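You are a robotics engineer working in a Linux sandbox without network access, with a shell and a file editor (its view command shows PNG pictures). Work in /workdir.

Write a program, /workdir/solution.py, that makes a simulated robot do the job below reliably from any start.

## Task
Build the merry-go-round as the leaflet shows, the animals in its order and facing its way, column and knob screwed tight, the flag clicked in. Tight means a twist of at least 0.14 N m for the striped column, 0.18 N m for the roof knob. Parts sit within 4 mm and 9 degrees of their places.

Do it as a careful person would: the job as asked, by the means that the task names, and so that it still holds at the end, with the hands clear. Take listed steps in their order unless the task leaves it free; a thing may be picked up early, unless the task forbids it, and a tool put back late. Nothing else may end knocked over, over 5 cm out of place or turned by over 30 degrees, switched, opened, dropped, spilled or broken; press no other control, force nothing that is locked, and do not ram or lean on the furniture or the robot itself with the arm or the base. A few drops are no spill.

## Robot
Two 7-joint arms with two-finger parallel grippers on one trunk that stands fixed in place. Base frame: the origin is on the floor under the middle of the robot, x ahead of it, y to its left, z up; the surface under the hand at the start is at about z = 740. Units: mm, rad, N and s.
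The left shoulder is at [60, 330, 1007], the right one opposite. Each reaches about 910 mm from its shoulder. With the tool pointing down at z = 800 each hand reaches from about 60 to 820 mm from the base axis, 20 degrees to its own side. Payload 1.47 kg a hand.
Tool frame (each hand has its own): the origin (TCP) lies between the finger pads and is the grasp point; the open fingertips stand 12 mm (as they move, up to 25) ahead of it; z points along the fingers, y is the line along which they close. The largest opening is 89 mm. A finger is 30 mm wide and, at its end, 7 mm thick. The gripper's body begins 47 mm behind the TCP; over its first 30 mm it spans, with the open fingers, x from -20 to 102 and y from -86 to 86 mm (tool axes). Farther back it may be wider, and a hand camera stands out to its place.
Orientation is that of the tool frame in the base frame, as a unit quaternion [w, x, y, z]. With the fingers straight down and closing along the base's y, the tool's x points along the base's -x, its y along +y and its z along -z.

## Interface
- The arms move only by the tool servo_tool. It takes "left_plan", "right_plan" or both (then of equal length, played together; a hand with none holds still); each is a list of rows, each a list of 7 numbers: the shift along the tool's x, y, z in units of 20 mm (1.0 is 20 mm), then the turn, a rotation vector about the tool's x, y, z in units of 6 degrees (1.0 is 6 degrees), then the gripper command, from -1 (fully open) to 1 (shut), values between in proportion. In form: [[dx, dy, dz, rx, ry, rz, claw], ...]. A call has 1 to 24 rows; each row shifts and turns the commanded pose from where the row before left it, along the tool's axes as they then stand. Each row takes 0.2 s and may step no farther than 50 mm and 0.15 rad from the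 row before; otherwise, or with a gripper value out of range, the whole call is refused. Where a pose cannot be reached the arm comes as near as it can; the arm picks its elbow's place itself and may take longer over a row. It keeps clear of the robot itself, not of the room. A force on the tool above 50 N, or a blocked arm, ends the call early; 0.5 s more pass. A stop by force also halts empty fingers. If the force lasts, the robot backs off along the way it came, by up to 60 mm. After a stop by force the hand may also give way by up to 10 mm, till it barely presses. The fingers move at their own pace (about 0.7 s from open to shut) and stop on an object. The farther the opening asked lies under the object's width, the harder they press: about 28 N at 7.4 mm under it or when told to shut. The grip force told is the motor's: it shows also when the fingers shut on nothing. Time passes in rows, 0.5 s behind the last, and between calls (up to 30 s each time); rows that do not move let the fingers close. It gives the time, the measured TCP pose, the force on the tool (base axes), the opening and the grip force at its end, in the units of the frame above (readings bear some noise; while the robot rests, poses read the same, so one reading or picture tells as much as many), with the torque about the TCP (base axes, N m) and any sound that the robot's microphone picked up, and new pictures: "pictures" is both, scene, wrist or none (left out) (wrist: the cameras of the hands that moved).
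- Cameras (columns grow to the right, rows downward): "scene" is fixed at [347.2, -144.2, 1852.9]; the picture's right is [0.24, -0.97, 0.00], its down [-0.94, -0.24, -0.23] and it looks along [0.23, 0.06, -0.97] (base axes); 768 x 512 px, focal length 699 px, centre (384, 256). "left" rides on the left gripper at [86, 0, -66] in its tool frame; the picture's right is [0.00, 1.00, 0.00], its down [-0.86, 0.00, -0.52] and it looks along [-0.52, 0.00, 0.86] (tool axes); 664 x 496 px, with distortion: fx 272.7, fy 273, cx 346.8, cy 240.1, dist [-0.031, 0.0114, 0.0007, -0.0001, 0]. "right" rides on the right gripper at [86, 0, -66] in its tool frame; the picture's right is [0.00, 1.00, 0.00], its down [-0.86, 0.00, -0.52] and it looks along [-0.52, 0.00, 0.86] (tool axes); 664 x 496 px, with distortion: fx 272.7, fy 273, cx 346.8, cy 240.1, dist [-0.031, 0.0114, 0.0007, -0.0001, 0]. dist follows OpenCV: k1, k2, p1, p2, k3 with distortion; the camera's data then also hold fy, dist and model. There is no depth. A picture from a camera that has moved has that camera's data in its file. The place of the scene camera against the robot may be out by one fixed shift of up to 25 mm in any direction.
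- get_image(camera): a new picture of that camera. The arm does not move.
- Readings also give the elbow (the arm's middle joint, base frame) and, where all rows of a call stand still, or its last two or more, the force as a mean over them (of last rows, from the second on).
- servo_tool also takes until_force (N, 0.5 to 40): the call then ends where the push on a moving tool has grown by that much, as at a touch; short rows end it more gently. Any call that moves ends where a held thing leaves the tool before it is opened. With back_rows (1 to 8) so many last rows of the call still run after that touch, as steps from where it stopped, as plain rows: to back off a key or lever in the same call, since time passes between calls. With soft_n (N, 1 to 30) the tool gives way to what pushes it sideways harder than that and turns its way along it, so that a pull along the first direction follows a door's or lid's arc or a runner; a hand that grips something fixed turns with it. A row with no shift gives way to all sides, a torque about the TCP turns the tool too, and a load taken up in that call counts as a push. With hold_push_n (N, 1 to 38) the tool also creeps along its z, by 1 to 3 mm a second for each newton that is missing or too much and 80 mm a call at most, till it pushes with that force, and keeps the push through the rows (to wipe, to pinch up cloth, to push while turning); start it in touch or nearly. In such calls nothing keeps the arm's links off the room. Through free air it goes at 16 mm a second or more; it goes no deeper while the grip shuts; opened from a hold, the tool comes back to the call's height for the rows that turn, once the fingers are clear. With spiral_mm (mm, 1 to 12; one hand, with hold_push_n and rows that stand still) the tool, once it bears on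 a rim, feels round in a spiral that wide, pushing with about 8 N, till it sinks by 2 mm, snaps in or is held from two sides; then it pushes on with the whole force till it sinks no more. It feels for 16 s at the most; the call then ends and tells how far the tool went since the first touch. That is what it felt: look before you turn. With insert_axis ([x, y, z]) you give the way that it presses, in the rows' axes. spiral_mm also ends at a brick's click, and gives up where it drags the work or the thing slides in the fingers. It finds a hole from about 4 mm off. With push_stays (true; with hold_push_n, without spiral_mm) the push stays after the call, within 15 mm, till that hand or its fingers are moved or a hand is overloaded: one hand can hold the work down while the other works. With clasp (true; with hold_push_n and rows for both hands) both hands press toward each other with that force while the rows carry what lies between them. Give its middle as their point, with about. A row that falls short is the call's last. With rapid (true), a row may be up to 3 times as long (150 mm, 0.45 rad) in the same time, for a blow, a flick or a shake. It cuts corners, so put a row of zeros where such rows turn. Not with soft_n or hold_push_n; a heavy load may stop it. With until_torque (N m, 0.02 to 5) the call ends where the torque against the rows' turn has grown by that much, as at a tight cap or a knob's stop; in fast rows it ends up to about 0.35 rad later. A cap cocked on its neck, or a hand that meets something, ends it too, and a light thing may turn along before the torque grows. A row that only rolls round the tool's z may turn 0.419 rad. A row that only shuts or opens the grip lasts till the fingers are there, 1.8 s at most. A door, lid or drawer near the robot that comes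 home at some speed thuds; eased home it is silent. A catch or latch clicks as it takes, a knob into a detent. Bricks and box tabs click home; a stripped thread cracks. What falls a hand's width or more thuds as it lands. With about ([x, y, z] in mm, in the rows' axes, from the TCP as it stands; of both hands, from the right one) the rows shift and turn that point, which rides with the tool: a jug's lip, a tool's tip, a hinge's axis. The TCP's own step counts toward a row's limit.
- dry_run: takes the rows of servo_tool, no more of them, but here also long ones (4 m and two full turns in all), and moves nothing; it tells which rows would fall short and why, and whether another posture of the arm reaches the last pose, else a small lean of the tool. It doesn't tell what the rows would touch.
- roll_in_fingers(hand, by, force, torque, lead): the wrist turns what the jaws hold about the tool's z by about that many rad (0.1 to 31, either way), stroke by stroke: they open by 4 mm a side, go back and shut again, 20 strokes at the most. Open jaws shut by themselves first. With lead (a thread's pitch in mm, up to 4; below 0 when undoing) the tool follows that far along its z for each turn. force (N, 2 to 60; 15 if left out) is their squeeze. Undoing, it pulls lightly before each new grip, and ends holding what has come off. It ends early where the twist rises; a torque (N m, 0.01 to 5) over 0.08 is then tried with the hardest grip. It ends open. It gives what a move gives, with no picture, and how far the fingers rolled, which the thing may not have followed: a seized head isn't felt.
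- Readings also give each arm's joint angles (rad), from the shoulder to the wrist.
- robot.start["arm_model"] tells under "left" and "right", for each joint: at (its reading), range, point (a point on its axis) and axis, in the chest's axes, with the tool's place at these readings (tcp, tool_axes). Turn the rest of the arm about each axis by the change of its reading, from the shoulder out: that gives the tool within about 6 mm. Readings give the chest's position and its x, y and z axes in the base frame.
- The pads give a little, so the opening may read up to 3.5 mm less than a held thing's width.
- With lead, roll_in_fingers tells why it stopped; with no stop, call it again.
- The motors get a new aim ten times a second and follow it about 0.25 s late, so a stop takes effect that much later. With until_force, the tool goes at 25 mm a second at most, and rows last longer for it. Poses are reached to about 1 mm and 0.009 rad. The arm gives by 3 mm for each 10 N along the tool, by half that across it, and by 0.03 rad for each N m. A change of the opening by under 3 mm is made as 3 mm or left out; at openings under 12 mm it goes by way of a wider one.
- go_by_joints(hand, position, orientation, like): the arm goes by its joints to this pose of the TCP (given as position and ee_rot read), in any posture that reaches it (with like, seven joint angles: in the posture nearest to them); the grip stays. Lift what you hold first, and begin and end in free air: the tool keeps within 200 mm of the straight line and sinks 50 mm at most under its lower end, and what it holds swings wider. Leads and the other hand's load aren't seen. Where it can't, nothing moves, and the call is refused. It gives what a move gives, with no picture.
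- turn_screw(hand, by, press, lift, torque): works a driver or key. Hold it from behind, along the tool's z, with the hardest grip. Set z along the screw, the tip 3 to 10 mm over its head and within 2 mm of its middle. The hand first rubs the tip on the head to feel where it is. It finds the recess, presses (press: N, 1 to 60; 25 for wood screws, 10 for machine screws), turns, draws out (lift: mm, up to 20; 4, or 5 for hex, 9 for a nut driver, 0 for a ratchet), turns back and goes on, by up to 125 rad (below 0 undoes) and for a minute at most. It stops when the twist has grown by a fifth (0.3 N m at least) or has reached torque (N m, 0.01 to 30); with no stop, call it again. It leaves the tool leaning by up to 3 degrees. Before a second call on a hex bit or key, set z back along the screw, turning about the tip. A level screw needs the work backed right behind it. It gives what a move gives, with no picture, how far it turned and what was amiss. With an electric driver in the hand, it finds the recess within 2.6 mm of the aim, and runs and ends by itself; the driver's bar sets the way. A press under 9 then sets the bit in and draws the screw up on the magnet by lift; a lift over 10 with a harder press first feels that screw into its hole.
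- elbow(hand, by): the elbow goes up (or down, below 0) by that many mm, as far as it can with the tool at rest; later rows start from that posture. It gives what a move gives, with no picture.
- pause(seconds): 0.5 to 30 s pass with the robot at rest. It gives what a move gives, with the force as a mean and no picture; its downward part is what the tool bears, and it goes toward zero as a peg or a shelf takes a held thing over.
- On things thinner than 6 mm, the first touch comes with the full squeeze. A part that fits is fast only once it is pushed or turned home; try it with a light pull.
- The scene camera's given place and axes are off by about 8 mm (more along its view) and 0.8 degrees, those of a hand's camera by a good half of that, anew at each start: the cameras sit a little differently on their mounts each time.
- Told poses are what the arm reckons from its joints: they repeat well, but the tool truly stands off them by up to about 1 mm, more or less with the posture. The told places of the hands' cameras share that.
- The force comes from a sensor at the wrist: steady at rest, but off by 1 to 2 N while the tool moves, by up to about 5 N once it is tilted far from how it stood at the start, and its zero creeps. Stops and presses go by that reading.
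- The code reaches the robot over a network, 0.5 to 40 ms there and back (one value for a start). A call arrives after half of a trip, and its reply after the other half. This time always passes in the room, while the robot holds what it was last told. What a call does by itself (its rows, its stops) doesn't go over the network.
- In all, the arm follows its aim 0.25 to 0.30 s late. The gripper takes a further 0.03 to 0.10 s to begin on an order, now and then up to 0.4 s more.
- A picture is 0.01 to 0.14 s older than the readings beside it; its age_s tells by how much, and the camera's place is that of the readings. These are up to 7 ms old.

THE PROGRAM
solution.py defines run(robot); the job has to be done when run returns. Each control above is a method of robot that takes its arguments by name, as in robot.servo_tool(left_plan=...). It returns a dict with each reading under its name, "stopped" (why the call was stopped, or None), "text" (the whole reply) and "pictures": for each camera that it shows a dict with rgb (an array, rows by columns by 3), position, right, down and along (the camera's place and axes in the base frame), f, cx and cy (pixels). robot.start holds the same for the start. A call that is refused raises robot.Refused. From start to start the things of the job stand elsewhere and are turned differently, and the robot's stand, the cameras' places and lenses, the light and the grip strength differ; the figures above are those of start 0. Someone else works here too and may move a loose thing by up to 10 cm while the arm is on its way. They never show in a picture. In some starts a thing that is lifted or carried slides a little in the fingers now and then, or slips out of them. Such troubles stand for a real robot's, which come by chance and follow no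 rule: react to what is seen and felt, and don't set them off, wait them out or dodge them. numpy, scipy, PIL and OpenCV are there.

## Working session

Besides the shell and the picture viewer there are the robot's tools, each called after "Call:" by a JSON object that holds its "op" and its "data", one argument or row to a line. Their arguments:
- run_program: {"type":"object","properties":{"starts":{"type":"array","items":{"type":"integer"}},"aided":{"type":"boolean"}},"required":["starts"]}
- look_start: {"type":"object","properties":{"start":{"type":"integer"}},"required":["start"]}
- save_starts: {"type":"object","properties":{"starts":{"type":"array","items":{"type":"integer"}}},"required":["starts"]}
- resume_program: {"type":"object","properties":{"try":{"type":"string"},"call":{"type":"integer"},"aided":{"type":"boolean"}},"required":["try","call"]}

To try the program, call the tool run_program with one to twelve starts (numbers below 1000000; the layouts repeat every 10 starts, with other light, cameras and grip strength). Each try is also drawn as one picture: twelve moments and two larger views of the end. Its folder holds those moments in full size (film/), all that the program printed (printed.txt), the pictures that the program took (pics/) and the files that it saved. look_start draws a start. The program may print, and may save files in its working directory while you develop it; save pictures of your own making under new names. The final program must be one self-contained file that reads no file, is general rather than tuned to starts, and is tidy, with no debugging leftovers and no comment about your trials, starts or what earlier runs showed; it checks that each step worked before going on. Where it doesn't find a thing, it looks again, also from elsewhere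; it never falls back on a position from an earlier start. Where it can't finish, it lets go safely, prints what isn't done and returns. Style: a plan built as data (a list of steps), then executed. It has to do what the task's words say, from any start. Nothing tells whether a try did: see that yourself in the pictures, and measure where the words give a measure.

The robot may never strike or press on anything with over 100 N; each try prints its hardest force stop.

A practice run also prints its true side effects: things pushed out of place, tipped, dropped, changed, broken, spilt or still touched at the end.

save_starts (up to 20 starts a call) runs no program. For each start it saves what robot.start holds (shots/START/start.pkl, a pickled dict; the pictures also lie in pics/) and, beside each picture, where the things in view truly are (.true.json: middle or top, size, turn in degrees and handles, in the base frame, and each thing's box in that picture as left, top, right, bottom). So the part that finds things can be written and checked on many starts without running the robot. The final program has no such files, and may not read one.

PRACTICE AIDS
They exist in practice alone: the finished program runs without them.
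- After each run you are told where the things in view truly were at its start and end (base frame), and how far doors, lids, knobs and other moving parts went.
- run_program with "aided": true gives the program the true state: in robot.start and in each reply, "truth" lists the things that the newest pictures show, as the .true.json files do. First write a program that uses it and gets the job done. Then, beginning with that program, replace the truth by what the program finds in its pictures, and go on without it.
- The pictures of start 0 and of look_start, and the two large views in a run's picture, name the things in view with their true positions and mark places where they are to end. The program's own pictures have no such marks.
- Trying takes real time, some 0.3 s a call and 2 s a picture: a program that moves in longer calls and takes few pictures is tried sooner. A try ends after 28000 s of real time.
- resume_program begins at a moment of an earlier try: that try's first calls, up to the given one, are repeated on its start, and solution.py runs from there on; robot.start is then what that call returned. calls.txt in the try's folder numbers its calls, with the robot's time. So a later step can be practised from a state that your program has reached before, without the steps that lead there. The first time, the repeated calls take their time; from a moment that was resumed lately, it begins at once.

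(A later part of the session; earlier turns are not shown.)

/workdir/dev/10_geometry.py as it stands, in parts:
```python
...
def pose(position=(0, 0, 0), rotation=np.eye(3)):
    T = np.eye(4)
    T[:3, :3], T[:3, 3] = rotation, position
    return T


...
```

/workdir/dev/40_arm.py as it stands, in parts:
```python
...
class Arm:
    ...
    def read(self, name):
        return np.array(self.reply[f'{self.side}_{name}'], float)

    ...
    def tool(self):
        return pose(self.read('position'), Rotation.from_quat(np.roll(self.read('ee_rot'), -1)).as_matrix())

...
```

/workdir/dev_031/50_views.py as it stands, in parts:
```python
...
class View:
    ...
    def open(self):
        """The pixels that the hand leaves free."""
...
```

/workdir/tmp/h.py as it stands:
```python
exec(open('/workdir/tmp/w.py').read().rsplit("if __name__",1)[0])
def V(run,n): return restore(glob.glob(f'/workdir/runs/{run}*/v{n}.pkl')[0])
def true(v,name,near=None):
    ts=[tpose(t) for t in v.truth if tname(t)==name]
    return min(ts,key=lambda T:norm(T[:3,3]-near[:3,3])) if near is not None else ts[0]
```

```bash
cd /workdir && for s in 30 32 36 39; do echo "--- $s"; sed -n '/== step 14/,$p' runs/034_start$s/log.txt | cut -c1-230; done; cat tmp/p1.py | head -60; cat tmp/d.py
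```

```text
--- 30
 590 == step 14 flag t=1349.8 cpu=139 pics=119
 590 best [3] [18] -> inf None None None 
 590 make_handy flag flag inf
 590  relay flag [622 144 747]z[-3 -9  0]x[ 9 -3 -2] True [18] inf
 590   best [3] [1] -> inf None None None 
 590   best [3] [1] -> inf None None None 
 590   best [3] [1] -> inf None None None 
 590   best [3] [1] -> inf None None None 
 590   best [3] [1] -> inf None None None 
 590   best [3] [1] -> inf None None None 
 590   best [3] [1] -> inf None None None 
 590   best [3] [1] -> inf None None None 
 590   best [3] [1] -> inf None None None 
 590   best [3] [1] -> inf None None None 
 590   best [3] [1] -> inf None None None 
 590   best [3] [1] -> inf None None None 
 590   best [3] [1] -> inf None None None 
 590   best [3] [1] -> inf None None None 
 590   best [3] [1] -> inf None None None 
 590   best [3] [1] -> inf None None None 
 590 recover
 590 best [3] [18] -> inf None None None 
 590 make_handy flag flag inf
 590  relay flag [622 144 747]z[-3 -9  0]x[ 9 -3 -2] True [18] inf
 590   best [3] [1] -> inf None None None 
 590   best [3] [1] -> inf None None None 
 590   best [3] [1] -> inf None None None 
 590   best [3] [1] -> inf None None None 
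 590   best [3] [1] -> inf None None None 
 590   best [3] [1] -> inf None None None 
 590   best [3] [1] -> inf None None None 
 590   best [3] [1] -> inf None None None 
 590   best [3] [1] -> inf None None None 
 590   best [3] [1] -> inf None None None 
 590   best [3] [1] -> inf None None None 
 590   best [3] [1] -> inf None None None 
 590   best [3] [1] -> inf None None None 
 590   best [3] [1] -> inf None None None 
 590   best [3] [1] -> inf None None None 
 590   best [3] [1] -> inf None None None 
 590 recover
 590 best [3] [18] -> inf None None None 
 590 make_handy flag flag inf
 590  relay flag [622 144 747]z[-3 -9  0]x[ 9 -3 -2] True [18] inf
 590   best [3] [1] -> inf None None None 
 590   best [3] [1] -> inf None None None 
 590   best [3] [1] -> inf None None None 
 590   best [3] [1] -> inf None None None 
 590   best [3] [1] -> inf None None None 
 590   best [3] [1] -> inf None None None 
 590   best [3] [1] -> inf None None None 
 590   best [3] [1] -> inf None None None 
 590   best [3] [1] -> inf None None None 
 590   best [3] [1] -> inf None None None 
 590   best [3] [1] -> inf None None None 
 590   best [3] [1] -> inf None None None 
 590   best [3] [1] -> inf None None None 
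 590   best [3] [1] -> inf None None None 
 590   best [3] [1] -> inf None None None 
 590   best [3] [1] -> inf None None None 
 590 recover
 590 best [3] [18] -> inf None None None 
 590 make_handy flag flag inf
 590  relay flag [622 144 747]z[-3 -9  0]x[ 9 -3 -2] True [18] inf
 590   best [3] [1] -> inf None None None 
 590   best [3] [1] -> inf None None None 
 590   best [3] [1] -> inf None None None 
 590   best [3] [1] -> inf None None None 
 590   best [3] [1] -> inf None None None 
 590   best [3] [1] -> inf None None None 
 590   best [3] [1] -> inf None None None 
 590   best [3] [1] -> inf None None None 
 590   best [3] [1] -> inf None None None 
 590   best [3] [1] -> inf None None None 
 590   best [3] [1] -> inf None None None 
 590   best [3] [1] -> inf None None None 
 590   best [3] [1] -> inf None None None 
 590   best [3] [1] -> inf None None None 
 590   best [3] [1] -> inf None None None 
 590   best [3] [1] -> inf None None None 
 590 recover
 590 best [3] [18] -> inf None None None 
 590 make_handy flag flag inf
 590  relay flag [622 144 747]z[-3 -9  0]x[ 9 -3 -2] True [18] inf
 590   best [3] [1] -> inf None None None 
 590   best [3] [1] -> inf None None None 
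 590   best [3] [1] -> inf None None None 
 590   best [3] [1] -> inf None None None 
 590   best [3] [1] -> inf None None None 
 590   best [3] [1] -> inf None None None 
 590   best [3] [1] -> inf None None None 
 590   best [3] [1] -> inf None None None 
 590   best [3] [1] -> inf None None None 
 590   best [3] [1] -> inf None None None 
 590   best [3] [1] -> inf None None None 
 590   best [3] [1] -> inf None None None 
 590   best [3] [1] -> inf None None None 
 590   best [3] [1] -> inf None None None 
 590   best [3] [1] -> inf None None None 
 590   best [3] [1] -> inf None None None 
 590 recover
 590 recover
 594 elbow r 147 [-0.6 -0.6 -0.2  2.4  0.8  1.5 -1.9]
 595 == end t=1364.4 cpu=144 pics=119
--- 32
 545 == step 14 flag t=1272.8 cpu=142 pics=111
 545 best [3] [18] -> inf None None None 
 545 make_handy flag flag inf
 545  relay flag [ 639 -236  747]z[-10  -1   0]x[  1 -10  -2] True [18] inf
 545   best [3] [1] -> inf None None None 
 545   best [3] [1] -> inf None None None 
 545   best [3] [1] -> inf None None None 
 545   best [3] [1] -> inf None None None 
 545   best [3] [1] -> inf None None None 
 545   best [3] [1] -> inf None None None 
 545   best [3] [1] -> inf None None None 
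 545   best [3] [1] -> inf None None None 
 545   best [3] [1] -> inf None None None 
 545   best [3] [1] -> inf None None None 
 545   best [3] [1] -> inf None None None 
 545   best [3] [1] -> inf None None None 
 545   best [3] [1] -> inf None None None 
 545   best [3] [1] -> inf None None None 
 545   best [3] [1] -> inf None None None 
 545   best [3] [1] -> inf None None None 
 545 recover
 545 best [3] [18] -> inf None None None 
 545 make_handy flag flag inf
 545  relay flag [ 639 -236  747]z[-10  -1   0]x[  1 -10  -2] True [18] inf
 545   best [3] [1] -> inf None None None 
 545   best [3] [1] -> inf None None None 
 545   best [3] [1] -> inf None None None 
 545   best [3] [1] -> inf None None None 
 545   best [3] [1] -> inf None None None 
 545   best [3] [1] -> inf None None None 
 545   best [3] [1] -> inf None None None 
 545   best [3] [1] -> inf None None None 
 545   best [3] [1] -> inf None None None 
 545   best [3] [1] -> inf None None None 
 545   best [3] [1] -> inf None None None 
 545   best [3] [1] -> inf None None None 
 545   best [3] [1] -> inf None None None 
 545   best [3] [1] -> inf None None None 
 545   best [3] [1] -> inf None None None 
 545   best [3] [1] -> inf None None None 
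 545 recover
 545 best [3] [18] -> inf None None None 
 545 make_handy flag flag inf
 545  relay flag [ 639 -236  747]z[-10  -1   0]x[  1 -10  -2] True [18] inf
 545   best [3] [1] -> inf None None None 
 545   best [3] [1] -> inf None None None 
 545   best [3] [1] -> inf None None None 
 545   best [3] [1] -> inf None None None 
 545   best [3] [1] -> inf None None None 
 545   best [3] [1] -> inf None None None 
 545   best [3] [1] -> inf None None None 
 545   best [3] [1] -> inf None None None 
 545   best [3] [1] -> inf None None None 
 545   best [3] [1] -> inf None None None 
 545   best [3] [1] -> inf None None None 
 545   best [3] [1] -> inf None None None 
 545   best [3] [1] -> inf None None None 
 545   best [3] [1] -> inf None None None 
 545   best [3] [1] -> inf None None None 
 545   best [3] [1] -> inf None None None 
 545 recover
 545 best [3] [18] -> inf None None None 
 545 make_handy flag flag inf
 545  relay flag [ 639 -236  747]z[-10  -1   0]x[  1 -10  -2] True [18] inf
 545   best [3] [1] -> inf None None None 
 545   best [3] [1] -> inf None None None 
 545   best [3] [1] -> inf None None None 
 545   best [3] [1] -> inf None None None 
 545   best [3] [1] -> inf None None None 
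 545   best [3] [1] -> inf None None None 
 545   best [3] [1] -> inf None None None 
 545   best [3] [1] -> inf None None None 
 545   best [3] [1] -> inf None None None 
 545   best [3] [1] -> inf None None None 
 545   best [3] [1] -> inf None None None 
 545   best [3] [1] -> inf None None None 
 545   best [3] [1] -> inf None None None 
 545   best [3] [1] -> inf None None None 
 545   best [3] [1] -> inf None None None 
 545   best [3] [1] -> inf None None None 
 545 recover
 545 best [3] [18] -> inf None None None 
 545 make_handy flag flag inf
 545  relay flag [ 639 -236  747]z[-10  -1   0]x[  1 -10  -2] True [18] inf
 545   best [3] [1] -> inf None None None 
 545   best [3] [1] -> inf None None None 
 545   best [3] [1] -> inf None None None 
 545   best [3] [1] -> inf None None None 
 545   best [3] [1] -> inf None None None 
 545   best [3] [1] -> inf None None None 
 545   best [3] [1] -> inf None None None 
 545   best [3] [1] -> inf None None None 
 545   best [3] [1] -> inf None None None 
 545   best [3] [1] -> inf None None None 
 545   best [3] [1] -> inf None None None 
 545   best [3] [1] -> inf None None None 
 545   best [3] [1] -> inf None None None 
 545   best [3] [1] -> inf None None None 
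 545   best [3] [1] -> inf None None None 
 545   best [3] [1] -> inf None None None 
 545 recover
 545 recover
 548 == end t=1282.8 cpu=146 pics=111
--- 36
 579 == step 14 flag t=1294.0 cpu=137 pics=119
 579 best [6] [18] -> 3.8 R (16, 282, 78, 0, 0) site(knob,None,0) 
 579 pick R flag (16, 282, 78, 0, 0)
 584  relocate v584 flag -> True flag off [-0.5  0.8  0.1] yaw 0 tilt 92/90.0
 586  relocate v586 flag -> True flag off [-0.6  0.7  0.1] yaw 0 tilt 92/90.0
 590 line_up R site(knob,None,0)
 591  track_load v591 -> (0.77,0.00) flag off [-0.6  0.6  0.2] yaw -1 tilt 92/90.0
 591  lookout v591 site(knob,None,0) -> [452 -77 990]z[ 9  3 -2]x[ 2  1 10] 
 596  track_load v596 -> (0.63,0.01) flag off [ 0.3 -1.5  0.6] yaw -2 tilt 2/0.5
 596  track_toy v596 -> True platform off [0.2 0.2 0.3] yaw -0 tilt 0/0.1
 596  track_upright v596 knob -> 0.77 knob off [-0.2 -0.2 -0.4] yaw -0 tilt 0/0.1
 599  track_load v599 -> (0.51,0.01) flag off [ 0.4 -1.6  0.9] yaw -3 tilt 2/0.4
 599 enter R site(knob,None,0) flag
 602   servo r [ 496.5  -20.  1012.7] F [0.8 0.5 0.4] gap 15.5 stopped in row 9 (right hand): touch
 603   servo r [ 496.4  -20.1 1010.2] F [0.7 0.4 0.8] gap 15.5 
 605  sink R site(knob,None,0) 3 -> True h 2.0 F [ 0.4 -0.4  2.7]
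 605 lower R site(knob,None,0)
 606   servo r [ 496.3  -20.1 1005.1] F [0.5 0.5 1.9] gap 15.5 stopped in row 4 (right hand): touch
 606  sink R site(knob,None,0) 0.50 -> True h 1.2 F [0.5 0.5 1.9]
 607  servo r [ 496.3  -20.  1004.8] F [0.2 0.2 2.5] gap 15.5 stopped in row 11 (right hand): touch
 608  servo r [ 496.   -19.8 1004. ] F [-1.2 -2.3 21.5] gap 15.5 
 609  servo r [ 495.4  -20.1 1003. ] F [-6.  -6.  41.6] gap 15.5 heard: snap
 609 push_home R 12 -> True 
 611 recover
 611 straddle R flag [54]
 611  confirm R flag
 612   track_toy v612 -> True platform off [  8.4   2.6 -10.7] yaw -0 tilt 8/0.1
 612   track_upright v612 flag -> 0.29 flag off [34.5 14.3 -8.8] yaw -1 tilt 8/3.3
 612   inspect R flag
 619    go_by r [ 380.  -400.1 1132.2] F [-0.2 -0.5  0.6] gap 23.1 
 622    elbow r 250 [-0.1 -0.4  0.6  2.   0.3  1.  -0.2]
 623    elbow r 142 [-0.1 -0.4  0.6  2.   0.3  1.  -0.2]
 624    track_toy v624 -> True platform off [1.1 0.9 0.3] yaw 1 tilt 0/0.1
 624    track_upright v624 flag -> 0.88 flag off [ 1.9 -0.1  1.2] yaw -1 tilt 0/3.3
 624  best [54] [1] -> 0.8 R (0, 340, 0, 0, 0) site(None,None,0) 
 627  track_toy v627 -> True platform off [1.2 0.9 0.3] yaw 1 tilt 0/0.1
 627  track_upright v627 flag -> 0.71 flag off [ 1.3 -0.1  1.2] yaw -1 tilt 0/3.3
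 629  track_toy v629 -> True platform off [1.  0.7 0.3] yaw 1 tilt 0/0.1
 629  track_upright v629 flag -> 0.71 flag off [ 1.9 -0.1  1.2] yaw -1 tilt 0/3.3
 632 push_home R 22 -> True 
 635 confirm R flag
 636  track_toy v636 -> True platform off [0.9 0.6 0.3] yaw 1 tilt 0/0.1
 636  track_upright v636 flag -> 0.73 flag off [1.6 0.3 1.2] yaw -1 tilt 0/3.3
 636 recover
 639 == end t=1400.8 cpu=143 pics=129
--- 39
 578 == step 14 flag t=1274.9 cpu=126 pics=109
 578 best [6] [18] -> 2.8 L (16, 282, 90, 0, 0) site(knob,None,0) 
 578 pick L flag (16, 282, 90, 0, 0)
 581  elbow r 103 [-0.7 -0.5 -0.1  2.4  0.9  1.6 -1.9]
 587  relocate v587 flag -> True flag off [ 1.3 -0.8  0.2] yaw -0 tilt 92/90.0
 589  relocate v589 flag -> True flag off [ 1.5 -0.2  0.3] yaw -0 tilt 92/90.0
 593 line_up L site(knob,None,0)
 594  track_load v594 -> (0.54,0.00) flag off [ 0.8 -0.3 -0.1] yaw -0 tilt 92/90.0
 594  lookout v594 site(knob,None,0) -> None 
 598  elbow l 107 [-0.2  1.   0.5  0.8  1.   2.2 -1.8]
 600  track_toy v600 -> True platform off [ 0.2 -0.4  0.2] yaw 1 tilt 0/0.1
 601  track_load v601 -> (0.13,0.00) flag off [-0.3  1.1 -0.1] yaw -2 tilt 2/0.3
 601 enter L site(knob,None,0) flag
 604  sink L site(knob,None,0) 3 -> True h 1.7 F [-5.2 -6.2  3.8]
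 604 lower L site(knob,None,0)
 605  sink L site(knob,None,0) 0.50 -> True h 0.8 F [-5.1 -6.1  7.1]
 606  servo l [ 544.3   90.  1000.5] F [-5.2 -6.4  4. ] gap 15.7 heard: snap | stopped in row 14 (left hand): touch
 606 push_home L 12 -> True 
 607 servo l [ 544.3   90.  1000.5] F [-5.3 -6.7  3.1] gap 24.0 
 608 confirm L flag
 609  track_toy v609 -> True platform off [ 0.1 -0.2  0.2] yaw 1 tilt 0/0.1
 609  track_upright v609 flag -> 0.86 flag off [-0.2  1.6  0.5] yaw -2 tilt 0/0.6
 609 recover
 610 dry left hand would fall short: row 1, 2, 4, 5, 6, 7, 8, 9, 10, 11, 12, 13, 14, 15, 16, 17, 18 (row 1: joint 4 at its end (1 is at the shoulder); short by 9.0 mm and 0.0 rad; another posture of the arm re
 611 dry left hand would fall short: row 1, 2, 4, 5, 6, 7, 8, 9, 10, 11, 12, 13, 14, 15, 16, 17, 18 (row 1: joint 4 at its end (1 is at the shoulder); short by 9.0 mm and 0.0 rad; another posture of the arm re
 612 dry left hand would fall short: row 2, 3, 5, 6, 7, 8, 9, 10, 11, 12, 13, 14, 15, 16, 17, 18 (row 2: joint 4 at its end (1 is at the shoulder); short by 26.0 mm and 0.0 rad; another posture of the arm reac
 613 dry left hand would fall short: row 2, 3, 4, 6, 7, 8, 9, 10, 11, 12, 13, 14, 15, 16, 17, 18, 19 (row 2: joint 4 at its end (1 is at the shoulder); short by 13.0 mm and 0.0 rad; another posture of the arm 
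 614 dry left hand would fall short: row 1, 2, 4, 5, 6, 7, 8, 9, 10, 11, 12, 13, 14, 15, 16, 17, 18 (row 1: joint 4 at its end (1 is at the shoulder); short by 9.0 mm and 0.0 rad; another posture of the arm re
 615 dry left hand would fall short: row 1, 2 (row 1: joint 4 at its end (1 is at the shoulder); short by 9.0 mm and 0.0 rad; another posture of the arm reaches the last pose)
 616 dry left hand would fall short: row 1, 2, 3, 4 (row 1: joint 4 at its end (1 is at the shoulder); short by 11.0 mm and 0.0 rad; another posture of the arm reaches the last pose)
 617 dry left hand would fall short: row 1, 2, 3, 4, 5, 6 (row 1: joint 4 at its end (1 is at the shoulder); short by 14.0 mm and 0.0 rad; another posture of the arm reaches the last pose)
 618 dry left hand would fall short: row 3, 4, 5 (row 3: joint 4 at its end (1 is at the shoulder); short by 31.0 mm and 0.0 rad; another posture of the arm reaches the last pose)
 619 dry left hand would fall short: row 2, 3, 4, 5, 6 (row 2: joint 4 at its end (1 is at the shoulder); short by 34.0 mm and 0.0 rad; another posture of the arm reaches the last pose)
 620 dry left hand would fall short: row 1, 2, 3, 4, 5, 6, 7 (row 1: joint 4 at its end (1 is at the shoulder); short by 11.0 mm and 0.0 rad; another posture of the arm reaches the last pose)
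 620 travel failed L [ 578  120 1000]z[-7 -7  0]x[ 0  0 10] [ 380  400 1100]z[ 4 -7 -6]x[ 3 -5  8] [-0.2  1.5  1.1  0.4  0.4  2.2 -1.7] the left hand cannot get clear
 620 == end t=1338.4 cpu=131 pics=115
import os; os.environ['UPTO']='79'
exec(open('/workdir/tmp/d.py').read())
exec(open('/workdir/dev/90_plan.py').read().split('def run')[0])
def layout(s):
    tr={}
    for f in glob.glob(f'/workdir/runs/026_start{s}/?s[0-9].pkl'):
        for t in pickle.load(open(f,'rb'))['truth']: tr[t['name'],t['centre'][1]]=t
    tab=Table([tname(t) for t in tr.values()]+['holder','leaflet'])
    for p,t in zip(tab.parts,tr.values()): p.pose=tpose(t)
    hp=pickle.load(open('/workdir/tmp/fixed.pkl','rb'))[s]; tab['holder'].pose,tab['leaflet'].pose=hp
    tab['base'].built=True
    R=types.SimpleNamespace(start=pickle.load(open(f'/workdir/shots/{s%10}/start.pkl','rb')))
    return tab,[Arm(R,'right'),Arm(R,'left')]
def sites(tab,step):
    lift=pose((0,0,step.seat+step.thread)); kind=KINDS[step.part]
    if step.part=='pole':
        free=set(range(4))-{p.slot for p in tab.all('pole',True)}
        return [Site(tab['platform'],tab.hole(k)@lift@pose(rotation=rot(Z*j*SQUARE)),step.travel,k) for k in free for j in range(4)]
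    if step.host=='pole':
        return [Site(p,lift@pose(rotation=rot(Z*SQUARE)),step.travel,p.slot) for p in tab.all('pole',True) if not step.ahead or p.slot==(tab['pony'].slot+step.ahead)%4]
    return [Site(tab[step.host],lift@pose(rotation=rot(Z*rad(a))),step.travel) for a in range(0,360,20)]
if __name__=='__main__':
  for s in map(int,sys.argv[1:]):
    tab,arms=layout(s); o=[]; t0=time.time()
    for step in PLAN:
        t1=time.time(); c=choose(arms,tab,tab.all(step.part,False),sites(tab,step),[]); tag=''
        if c.cost>5 and step.host in('pole','platform'):
            c0=c.cost; alts=[]
            for a in (45,-45,90,-90,180):
                tab.spin(rad(a)); alts.append((choose(arms,tab,tab.all(step.part,False),sites(tab,step),[]).cost+1.5+abs(a)/180,a)); tab.spin(-rad(a))
            if min(alts)[0]<c0: tab.spin(rad(min(alts)[1])); c=choose(arms,tab,tab.all(step.part,False),sites(tab,step),[]); tag=f'<{c0:.1f} spin{min(alts)[1]}>'
        if c.cost==math.inf:
            o.append(step.part[:4]+' NONE'); p=tab.all(step.part,False)[0]; site=sites(tab,step)[0]
        else:
            p,site=c.part,c.site; g=c.grip; tilt=np.degrees(math.acos(-g.tool[2,2]))*(1 if g.tool[2,0]>=0 else -1)
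            o.append(f"{step.part[:4]}{tag} {c.arm.side[0]}{tilt:.0f}{'s' if apart(g.tool,g.pick)[1]>.01 else ''} {c.cost:.1f}"+(f'[{time.time()-t1:.0f}s]' if time.time()-t1>4 else ''))
        p.pose=shifted(site.pose,-Z*step.thread); p.built=True; p.slot=site.slot
        if p.name=='pole': p.pose=tab['platform'].pose@tab.hole(p.slot)@pose((0,0,step.seat))
    print(s,', '.join(o),f'{time.time()-t0:.0f}s',flush=True)
# dev harness for offline vision work
import pickle,glob,sys,time,os,types
for f in sorted(glob.glob('/workdir/dev/[0-9][0-9]_*.py')):
    if int(os.path.basename(f)[:2])<=int(os.environ.get('UPTO',69)): exec(compile(open(f).read(),f,'exec'))
class FakeArm:
    def __init__(s,side): s.side=side; s.mount=np.eye(4); s.gain=None; s.load=None
def load(f,arms):
    p=pickle.load(open(f,'rb')); a=arms[p['side']]; a.tool,a.gap=p['tool'],p['gap']; v=View(a,p); v.name=os.path.basename(f)[:-4]; v.truth=p.get('truth'); return v
NAMES={'merry-go-round base':'base','round platform':'platform','square pole':'pole','striped roof':'roof','striped column':'column','roof knob':'knob','peg flag':'flag'}
def tname(t): return NAMES.get(t['name'],t['name'].replace('wooden ',''))
def tpose(t):
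    n=tname(t); y=rad(t['yaw']); R=rot(Z*y); sh=SHAPES[n]
    if n=='column' and t['tilt']>45: R=np.c_[-Z,np.cross(level(y),-Z),level(y)]
    if n=='flag' and t['tilt']>45: a=level(y-math.pi/2); x=unit(level(y)-0.21*Z); R=np.c_[x,np.cross(a,x),a]
    return pose(np.array(t['centre'])-R@sh.middle,R)
def overlay(v,items,size=None,box=None,k=2):
    im=np.clip(v.rgb[...,::-1],0,255).astype(np.uint8); E=[Edges(v,p,T,[]) for p,T in items]; uv=np.vstack([e.pixels for e in E]+[np.zeros((0,2))])
    if size and len(uv):
        lo,hi=uv.min(0),uv.max(0); c=(lo+hi)/2; k=size/((hi-lo).max()+16); A=np.array([[k,0,size/2-k*c[0]],[0,k,size/2-k*c[1]]]); out=(size,size)
    elif size: return np.zeros((size,size,3),np.uint8)
    else: A=np.array([[k,0,0],[0,k,0.]]); out=(int(664*k),int(340*k))
    im=cv2.warpAffine(im,A,out,flags=cv2.INTER_CUBIC)
    for u in (uv*k+A[:,2]).round().astype(int): cv2.circle(im,tuple(u.tolist()),1 if size else 0,(255,255,0),-1)
    cv2.putText(im,v.name,(3,12),0,0.4,(0,255,255)); return im
def tile(ims,cols,out='/workdir/tmp/a.png'):
    H=max(i.shape[0] for i in ims);W=max(i.shape[1] for i in ims)
    ims=[cv2.copyMakeBorder(i,0,H-i.shape[0],0,W-i.shape[1],0) for i in ims]
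    while len(ims)%cols: ims.append(np.zeros_like(ims[0]))
    cv2.imwrite(out,np.vstack([np.hstack(ims[i:i+cols]) for i in range(0,len(ims),cols)]))
np.set_printoptions(suppress=True,linewidth=170)
```

```bash
cd /workdir; ls runs/034_start36 | grep -v '^v' ; grep -nE '^ *(60[5-9]|61[01])\b' runs/034_start36/calls.txt | cut -c1-420; cat runs/034_start36/printed.txt | cut -c1-400 | head -20
```

```text
calls.txt
film
film.png
log.txt
pics
printed.txt
solution.py
state0.pkl
state1.pkl
state10.pkl
state11.pkl
state12.pkl
state13.pkl
state14.pkl
state2.pkl
state3.pkl
state4.pkl
state5.pkl
state6.pkl
state7.pkl
state8.pkl
state9.pkl
605:605 1339.2 s servo_tool
606:606 1341.0 s servo_tool
607:607 1344.0 s servo_tool
608:608 1348.7 s servo_tool
609:609 1353.5 s servo_tool
610:610 1354.5 s servo_tool
611:611 1356.5 s servo_tool
roof: the fingers did not get hold of the roof
flag: the right hand was stopped on its way
the merry-go-round is built
```

```bash
cd /workdir && grep -rhoE "the commanded pose[^\"']{0,120}" runs/*/printed.txt runs/*/log.txt runs/*/*.txt 2>/dev/null | sort | uniq -c | sort -rn | head; grep -rhoE "stopped in row [0-9]+ \([a-z ]+\): .{0,200}" runs/*/*.txt | sed -E 's/row [0-9]+ \([a-z ]+\)//' | cut -c1-160| sort | uniq -c | sort -rn | head
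```

```text
      4 the commanded pose now lies on the row
    592 stopped in : touch
     12 stopped in : the force on the tool changed by as much as was asked
      5 stopped in : the held thing left the tool
      2 stopped in : the force on the tool changed by as much as was asked; the commanded pose now lies on the row's line, as far along as the tool got
      1 stopped in : the force on the tool passed its limit at 62 N (the readings are from after the stop)
      1 stopped in : the force on the tool passed its limit at 50 N (the readings are from after the stop)
```

```bash
cd /workdir && grep -hE "short|blocked" runs/*/log.txt runs/*/printed.txt | grep -v ' dry ' | grep -v 'would fall' | cut -c1-330 | sed -E 's/^ *[0-9]+ +//' | awk '{k=$0; gsub(/[-0-9. ]+/,"",k); if(!(k in s)){s[k]=1; print}}' | head -12; echo; grep -E '!!|Error|failed|SLID|== ' runs/034_start35/log.txt | cut -c1-170
```

```text
['left hand out of reach, approached as far as the arm can: row 4 (row 4: the arm is stretched; short by 17.0 mm and 0.0 rad)']
 l t 359.8 [739.4, 180.4, 951.7] ('err', [-8.6, 0.4, 1.7], [-6, 4, 0]) F [-0.5, -0.4, -0.2] M [0.05, -0.1, 0.01] gap 30.5 0.0 left hand out of reach, approached as far as the arm can: row 4 (row 4: the arm is stretched; short by 9.0 mm and 0.0 rad)
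 r t 658.3 [516.6, -241.6, 1048.1] ('err', [-92.0, -211.3, 3.2], [-5, -2, 4]) F [-0.2, 0.6, -0.4] M [-0.11, -0.01, 0.07] gap 15.7 27.1 right hand out of reach, approached as far as the arm can: row 2 (row 2: the arm is stretched; short by 37.0 mm and 0.0 rad)
over r t 659.5 [516.4, -239.8, 1047.5] ('err', [-92.2, -209.5, 32.6], [-5, -2, 4]) F [-0.5, 0.8, -0.6] M [-0.12, -0.01, 0.09] gap 15.7 28.1 right hand out of reach, approached as far as the arm can: row 1 (row 1: the arm is stretched; short by 37.0 mm and 0.0 rad)
over r t 671.8 [574.6, -48.4, 1033.4] ('err', [0.2, 0.6, 15.9], [0, 0, 2]) F [0.3, -3.2, 2.4] M [-0.2, 0.29, 0.44] gap 15.7 28.2 right hand out of reach, approached as far as the arm can: row 1 (row 1: joint 5 at its end (1 is at the shoulder); short by 15.0 mm and 0.0 rad)
touch r t 672.7 [575.1, -49.1, 1030.4] ('err', [0.5, -0.7, 17.0], [0, 0, 0]) F [0.3, -2.8, 2.6] M [-0.22, 0.32, 0.4] gap 15.7 28.1 right hand out of reach, approached as far as the arm can: row 1 (row 1: joint 5 at its end (1 is at the shoulder); short by 17.0 mm and 0.0 rad)
push r t 673.7 [574.0, -47.4, 1021.9] ('err', [-1.1, 1.7, 6.5], [-8, 18, 0]) F [0.3, -3.1, 2.3] M [-0.18, 0.29, 0.44] gap 15.7 28.0 right hand out of reach, approached as far as the arm can: row 1 (row 1: joint 5 at its end (1 is at the shoulder); short by 7.0 mm and 0.017 rad)
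sweep r t 681.7 [203.8, 48.8, 1161.3] F [0.2, -2.5, 1.0] M [-0.08, 0.08, 0.29] gap 15.7 right hand out of reach, approached as far as the arm can: row 10 (row 10: joint 1, 2 at its end (1 is at the shoulder); short by 18.0 mm and 0.052 rad)
over r t 685.6 [555.1, -44.4, 1026.4] F [0.3, -2.8, 1.9] M [-0.16, 0.23, 0.39] gap 15.7 right hand out of reach, approached as far as the arm can: row 5 (row 5: the arm would meet the robot's body; short by 21.0 mm and 0.035 rad)
touch r t 686.5 [555.1, -44.1, 1026.1] F [0.2, -2.8, 2.1] M [-0.18, 0.26, 0.38] gap 15.7 right hand out of reach, approached as far as the arm can: row 1 (row 1: the arm would meet the robot's body; short by 20.0 mm and 0.0 rad)
push r t 687.3 [555.1, -44.1, 1026.1] F [0.3, -2.7, 2.1] M [-0.18, 0.26, 0.39] gap 15.7 right hand out of reach, approached as far as the arm can: row 1 (row 1: the arm would meet the robot's body; short by 15.0 mm and 0.0 rad)
c5 r t 66.0 [465.9, 6.1, 1001.5] F [-0.2, 0.0, -0.1] M [0.01, -0.03, -0.03] gap 88.8 right hand out of reach, approached as far as the arm can: row 22 (row 22: the arm would meet the other arm; short by 7.0 mm and 0.052 rad)

  87 == step 0 bearing ring t=182.6 cpu=83 pics=20
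 103  ?? SLID bearing ring [-0.3 -0.9 -2.3] down is [ 0.2 -0.   1. ] tilt 0
 106  ?? SLID bearing ring [ 0.1 -0.1  2.4] down is [ 0.2 -0.   1. ] tilt 0
 114 == step 1 platform t=257.6 cpu=87 pics=26
 149 == step 2 column t=315.0 cpu=91 pics=33
 243 == step 3 pole t=579.4 cpu=97 pics=42
 271 == step 4 pole t=626.1 cpu=100 pics=48
 280  !! Dropped the pole slipped out of the fingers
 311 == step 5 pole t=691.7 cpu=105 pics=57
 337 == step 6 pole t=734.9 cpu=109 pics=63
 363 == step 7 pony t=776.2 cpu=112 pics=69
 394 == step 8 elephant t=836.3 cpu=115 pics=75
 408  travel failed L [624 404 924]z[-3 -5 -8]x[-4 -7  6] [681  14 909]z[-2 -5 -8]x[-3 -7  6] [-0.6  0.8  0.5  1.1  0.1  1.7 -2.3] the elephant slipped out of the fingers
 408  !! Dropped the elephant slipped out of the fingers
 431     ?? SLID elephant [ 2.9 -1.1 -2.1] down is [ 0.6 -0.   0.8] tilt 90
 472 == step 9 rabbit t=990.6 cpu=126 pics=91
 515 == step 10 lion t=1056.2 cpu=128 pics=97
 536  travel failed L [ 656  409 1054]z[ 1 -6 -8]x[ 2 -8  6] [481 -45 911]z[ 2  5 -8]x[3 8 6] [-0.4  0.5  0.1  1.2  0.6  1.6 -1.8] the lion slipped out of the fingers
 536  !! Dropped the lion slipped out of the fingers
 548 == end t=1115.5 cpu=135 pics=102
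```

```bash
cd /workdir && awk '$1>=271 && $1<=300' runs/034_start35/log.txt | cut -c1-200 | head -24; echo ...; awk '$1>=394 && $1<=412' runs/034_start35/log.txt | cut -c1-200 | head -24; echo ...; awk '$1>=515' runs/034_start35/log.txt | cut -c1-200 | uniq | head -34; grep -E '^(27[6-9]|280|40[3-8]|53[0-6]) ' runs/034_start35/calls.txt | tr '\n' ';'
```

```text
 271  track_toy v271 -> True platform off [-0.6 -0.3  0.3] yaw -0 tilt 0/0.0
 271  track_upright v271 pole -> 0.73 pole off [ 0.  -0.2 -0.3] yaw -0 tilt 0/0.3
 271 == step 4 pole t=626.1 cpu=100 pics=48
 271 best [144] [16] -> 2.1 L (10, 90, 25, 0, 0) site(platform,2,0) 
 271 pick L pole (10, 90, 25, 0, 0)
 274  relocate v274 pole -> True pole off [ 0.2  0.  -0.1] yaw 1 tilt 0/0.2
 276  relocate v276 pole -> True pole off [-0.  -0.2 -0.1] yaw 0 tilt 0/0.1
 280  servo l [746.2 298.4 899.5] F [ 0.   0.1 -0.1] gap 0.0 stopped in row 6 (left hand): the held thing left the tool
 280  !! Dropped the pole slipped out of the fingers
 280 recover
 280 search_near pole
 283  discover [1] -> None []
 283 best [144] [16] -> 1.6 L (10, 90, -12, 0, 0) site(platform,3,0) 
 283 pick L pole (10, 90, -12, 0, 0)
 286  relocate v286 pole -> True pole off [ 0.8 -0.7 -0.2] yaw 0 tilt 1/0.5
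 288  relocate v288 pole -> True pole off [ 0.7 -0.5 -0.1] yaw 0 tilt 1/0.6
 292 line_up L site(platform,3,0)
 293  track_load v293 -> (0.20,0.00) pole off [-0.3 -0.9 -0.3] yaw 0 tilt 0/0.5
 293  lookout v293 site(platform,3,0) -> [536 -37 935]z[  1   2 -10]x[-4 -9 -2] 
 298  track_load v298 -> (0.34,0.00) pole off [-0.9  0.3  0.2] yaw -0 tilt 0/0.2
 298  track_toy v298 -> True platform off [-1.2 -0.1  0.3] yaw 0 tilt 0/0.0
 298  track_upright v298 platform -> 0.85 platform off [-1.2 -0.1  0.3] yaw 0 tilt 0/0.0
...
 394  track_toy v394 -> True platform off [ 0.1 -0.2  0.3] yaw -1 tilt 0/0.0
 394  track_upright v394 pony -> 0.83 pony off [-0.9 -1.1 -0.2] yaw -0 tilt 0/0.3
 394 == step 8 elephant t=836.3 cpu=115 pics=75
 394 best [72] [4] -> 4.4 L (20, 180, 36, 0, 0) site(pole,0,0) 
 394 pick L elephant (20, 180, 36, 0, 0)
 399  relocate v399 elephant -> True elephant off [-0.6 -0.4  0.4] yaw -0 tilt 0/0.0
 401  relocate v401 elephant -> True elephant off [-0.7 -0.5  0.6] yaw -0 tilt 0/0.0
 405 line_up L site(pole,0,0)
 406  track_load v406 -> (0.33,0.00) elephant off [-0.1 -0.2  0.6] yaw 1 tilt 0/0.4
 406  lookout v406 site(pole,0,0) -> [681  14 909]z[-2 -5 -8]x[-3 -7  6] 
 408  servo l [624.2 403.9 924.3] F [-0.4  0.1  0.2] gap 0.0 heard: thud | stopped in row 8 (left hand): the held thing left the tool
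 408  travel failed L [624 404 924]z[-3 -5 -8]x[-4 -7  6] [681  14 909]z[-2 -5 -8]x[-3 -7  6] [-0.6  0.8  0.5  1.1  0.1  1.7 -2.3] the elephant slipped out of the fingers
 408  !! Dropped the elephant slipped out of the fingers
 408 recover
 408 search_near elephant
 412  discover [1] -> None ['elephant']
...
 515  track_toy v515 -> True platform off [ 0.2 -0.9  0.3] yaw -0 tilt 0/0.0
 515  track_upright v515 rabbit -> 0.81 rabbit off [-0.4 -0.8 -0.9] yaw 0 tilt 1/0.4
 515 == step 10 lion t=1056.2 cpu=128 pics=97
 515 best [72] [4] -> 2.9 L (20, 180, 36, 0, 0) site(pole,2,0) 
 515 pick L lion (20, 180, 36, 0, 0)
 516  dry left hand would fall short: row 6, 7, 8, 9, 10, 11, 12, 13, 14, 15 (row 6: joint 7 at its end (1 is at the shoulder); short by 30.0 mm and 0.07 rad; another posture of the arm reaches the la
 517  dry left hand would fall short: row 7, 8, 9, 10, 11, 12, 13, 14, 15, 16 (row 7: joint 6, 7 at its end (1 is at the shoulder); short by 33.0 mm and 0.087 rad; another posture of the arm reaches t
 518  dry left hand would fall short: row 6, 7, 8, 9, 10, 11, 12, 13, 14, 15, 16, 17 (row 6: joint 7 at its end (1 is at the shoulder); short by 47.0 mm and 0.105 rad; another posture of the arm reach
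 523  go_by l [ 379.7  400.2 1099.8] F [-0.2  0.  -0.3] gap 33.5 
 527  relocate v527 lion -> True lion off [0.2 0.4 0.4] yaw -0 tilt 0/0.0
 529  relocate v529 lion -> True lion off [0.3 0.2 1. ] yaw -0 tilt 0/0.0
 533 line_up L site(pole,2,0)
 534  track_load v534 -> (0.32,0.00) lion off [ 0.4 -0.3  0.5] yaw -0 tilt 0/0.2
 534  lookout v534 site(pole,2,0) -> [481 -45 911]z[ 2  5 -8]x[3 8 6] 
 536  servo l [ 655.9  408.7 1053.8] F [-0.2 -0.1  0. ] gap 0.0 heard: thud | stopped in row 9 (left hand): the held thing left the tool
 536  travel failed L [ 656  409 1054]z[ 1 -6 -8]x[ 2 -8  6] [481 -45 911]z[ 2  5 -8]x[3 8 6] [-0.4  0.5  0.1  1.2  0.6  1.6 -1.8] the lion slipped out of the fingers
 536  !! Dropped the lion slipped out of the fingers
 536 recover
 536 search_near lion
 539  discover [1] -> None ['lion']
 542  discover [1] -> None []
 542 best [0] [4] -> inf None None None 
 542 make_handy lion lion inf
 542  relay lion [  0   0 740]z[ 0  0 10]x[10  0  0] True [4] inf
 542   best [3] [1] -> inf None None None 
 542  relay lion [850 328 750]z[5 9 0]x[-9  5  0] False [8] inf
 542   best [3] [1] -> inf None None None 
 542 recover
 542 best [0] [4] -> inf None None None 
 542 make_handy lion lion inf
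 542  relay lion [  0   0 740]z[ 0  0 10]x[10  0  0] True [4] inf
 542   best [3] [1] -> inf None None None 
 542  relay lion [850 328 750]z[5 9 0]x[-9  5  0] False [8] inf
 542   best [3] [1] -> inf None None None 
276 635.8 s get_image;277 638.5 s servo_tool;278 639.6 s servo_tool;279 640.8 s servo_tool;280 643.2 s servo_tool;403 858.3 s servo_tool;404 859.4 s servo_tool;405 861.5 s servo_tool;406 861.7 s get_image;407 862.4 s dry_run;408 864.6 s servo_tool;530 1077.8 s servo_tool;531 1078.9 s servo_tool;532 1080.3 s servo_tool;533 1082.3 s servo_tool;534 1082.5 s get_image;535 1083.3 s dry_run;536 1085.7 s servo_tool;
```

```bash
cd /workdir && cat > tmp/q1.py <<'E'
exec(open('/workdir/tmp/h.py').read())
for n in (527,529,534,539,542):
    v,t=V('034_start35',n); print(n,v.tool[:3,3].round(),[(x['centre'],x['yaw'],x['tilt']) for x in v.truth if 'lion' in x['name']], t['leaflet'].pose[:3,3].round(), t['base'].pose[:3,3].round())
for n in (401,406,412,415,418):
    try: v,t=V('034_start35',n); print(n,v.tool[:3,3].round(),[(x['centre'],x['yaw'],x['tilt']) for x in v.truth if 'eleph' in x['name']])
    except Exception as e: pass
E
python3 tmp/q1.py; python3 tmp/w.py 034_start35 527 534 539 542
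```

```text
527 [707. 469. 853.] [([717.0, 412.0, 768.0], 101.0, 0)] [831.  53. 740.] [590. -31. 740.]
529 [713. 438. 809.] [([717.0, 412.0, 768.0], 101.0, 0)] [831.  53. 740.] [590. -31. 740.]
534 [716. 422. 810.] [([717.0, 412.0, 793.0], 101.0, 0)] [831.  53. 740.] [590. -31. 740.]
539 [582. 390. 948.] [([862.0, 354.0, 750.0], 150.0, 90)] [831.  53. 740.] [590. -31. 740.]
542 [588. 292. 922.] [([862.0, 354.0, 750.0], 150.0, 90)] [831.  53. 740.] [590. -31. 740.]
401 [582. 496. 807.] [([572.0, 476.0, 770.0], 58.0, 0)]
406 [574. 482. 810.] [([571.0, 476.0, 795.0], 57.0, 0)]
412 [546. 390. 948.] [([764.0, 565.0, 750.0], -1.0, 90)]
415 [552. 292. 922.] [([764.0, 565.0, 750.0], -1.0, 90)]
```

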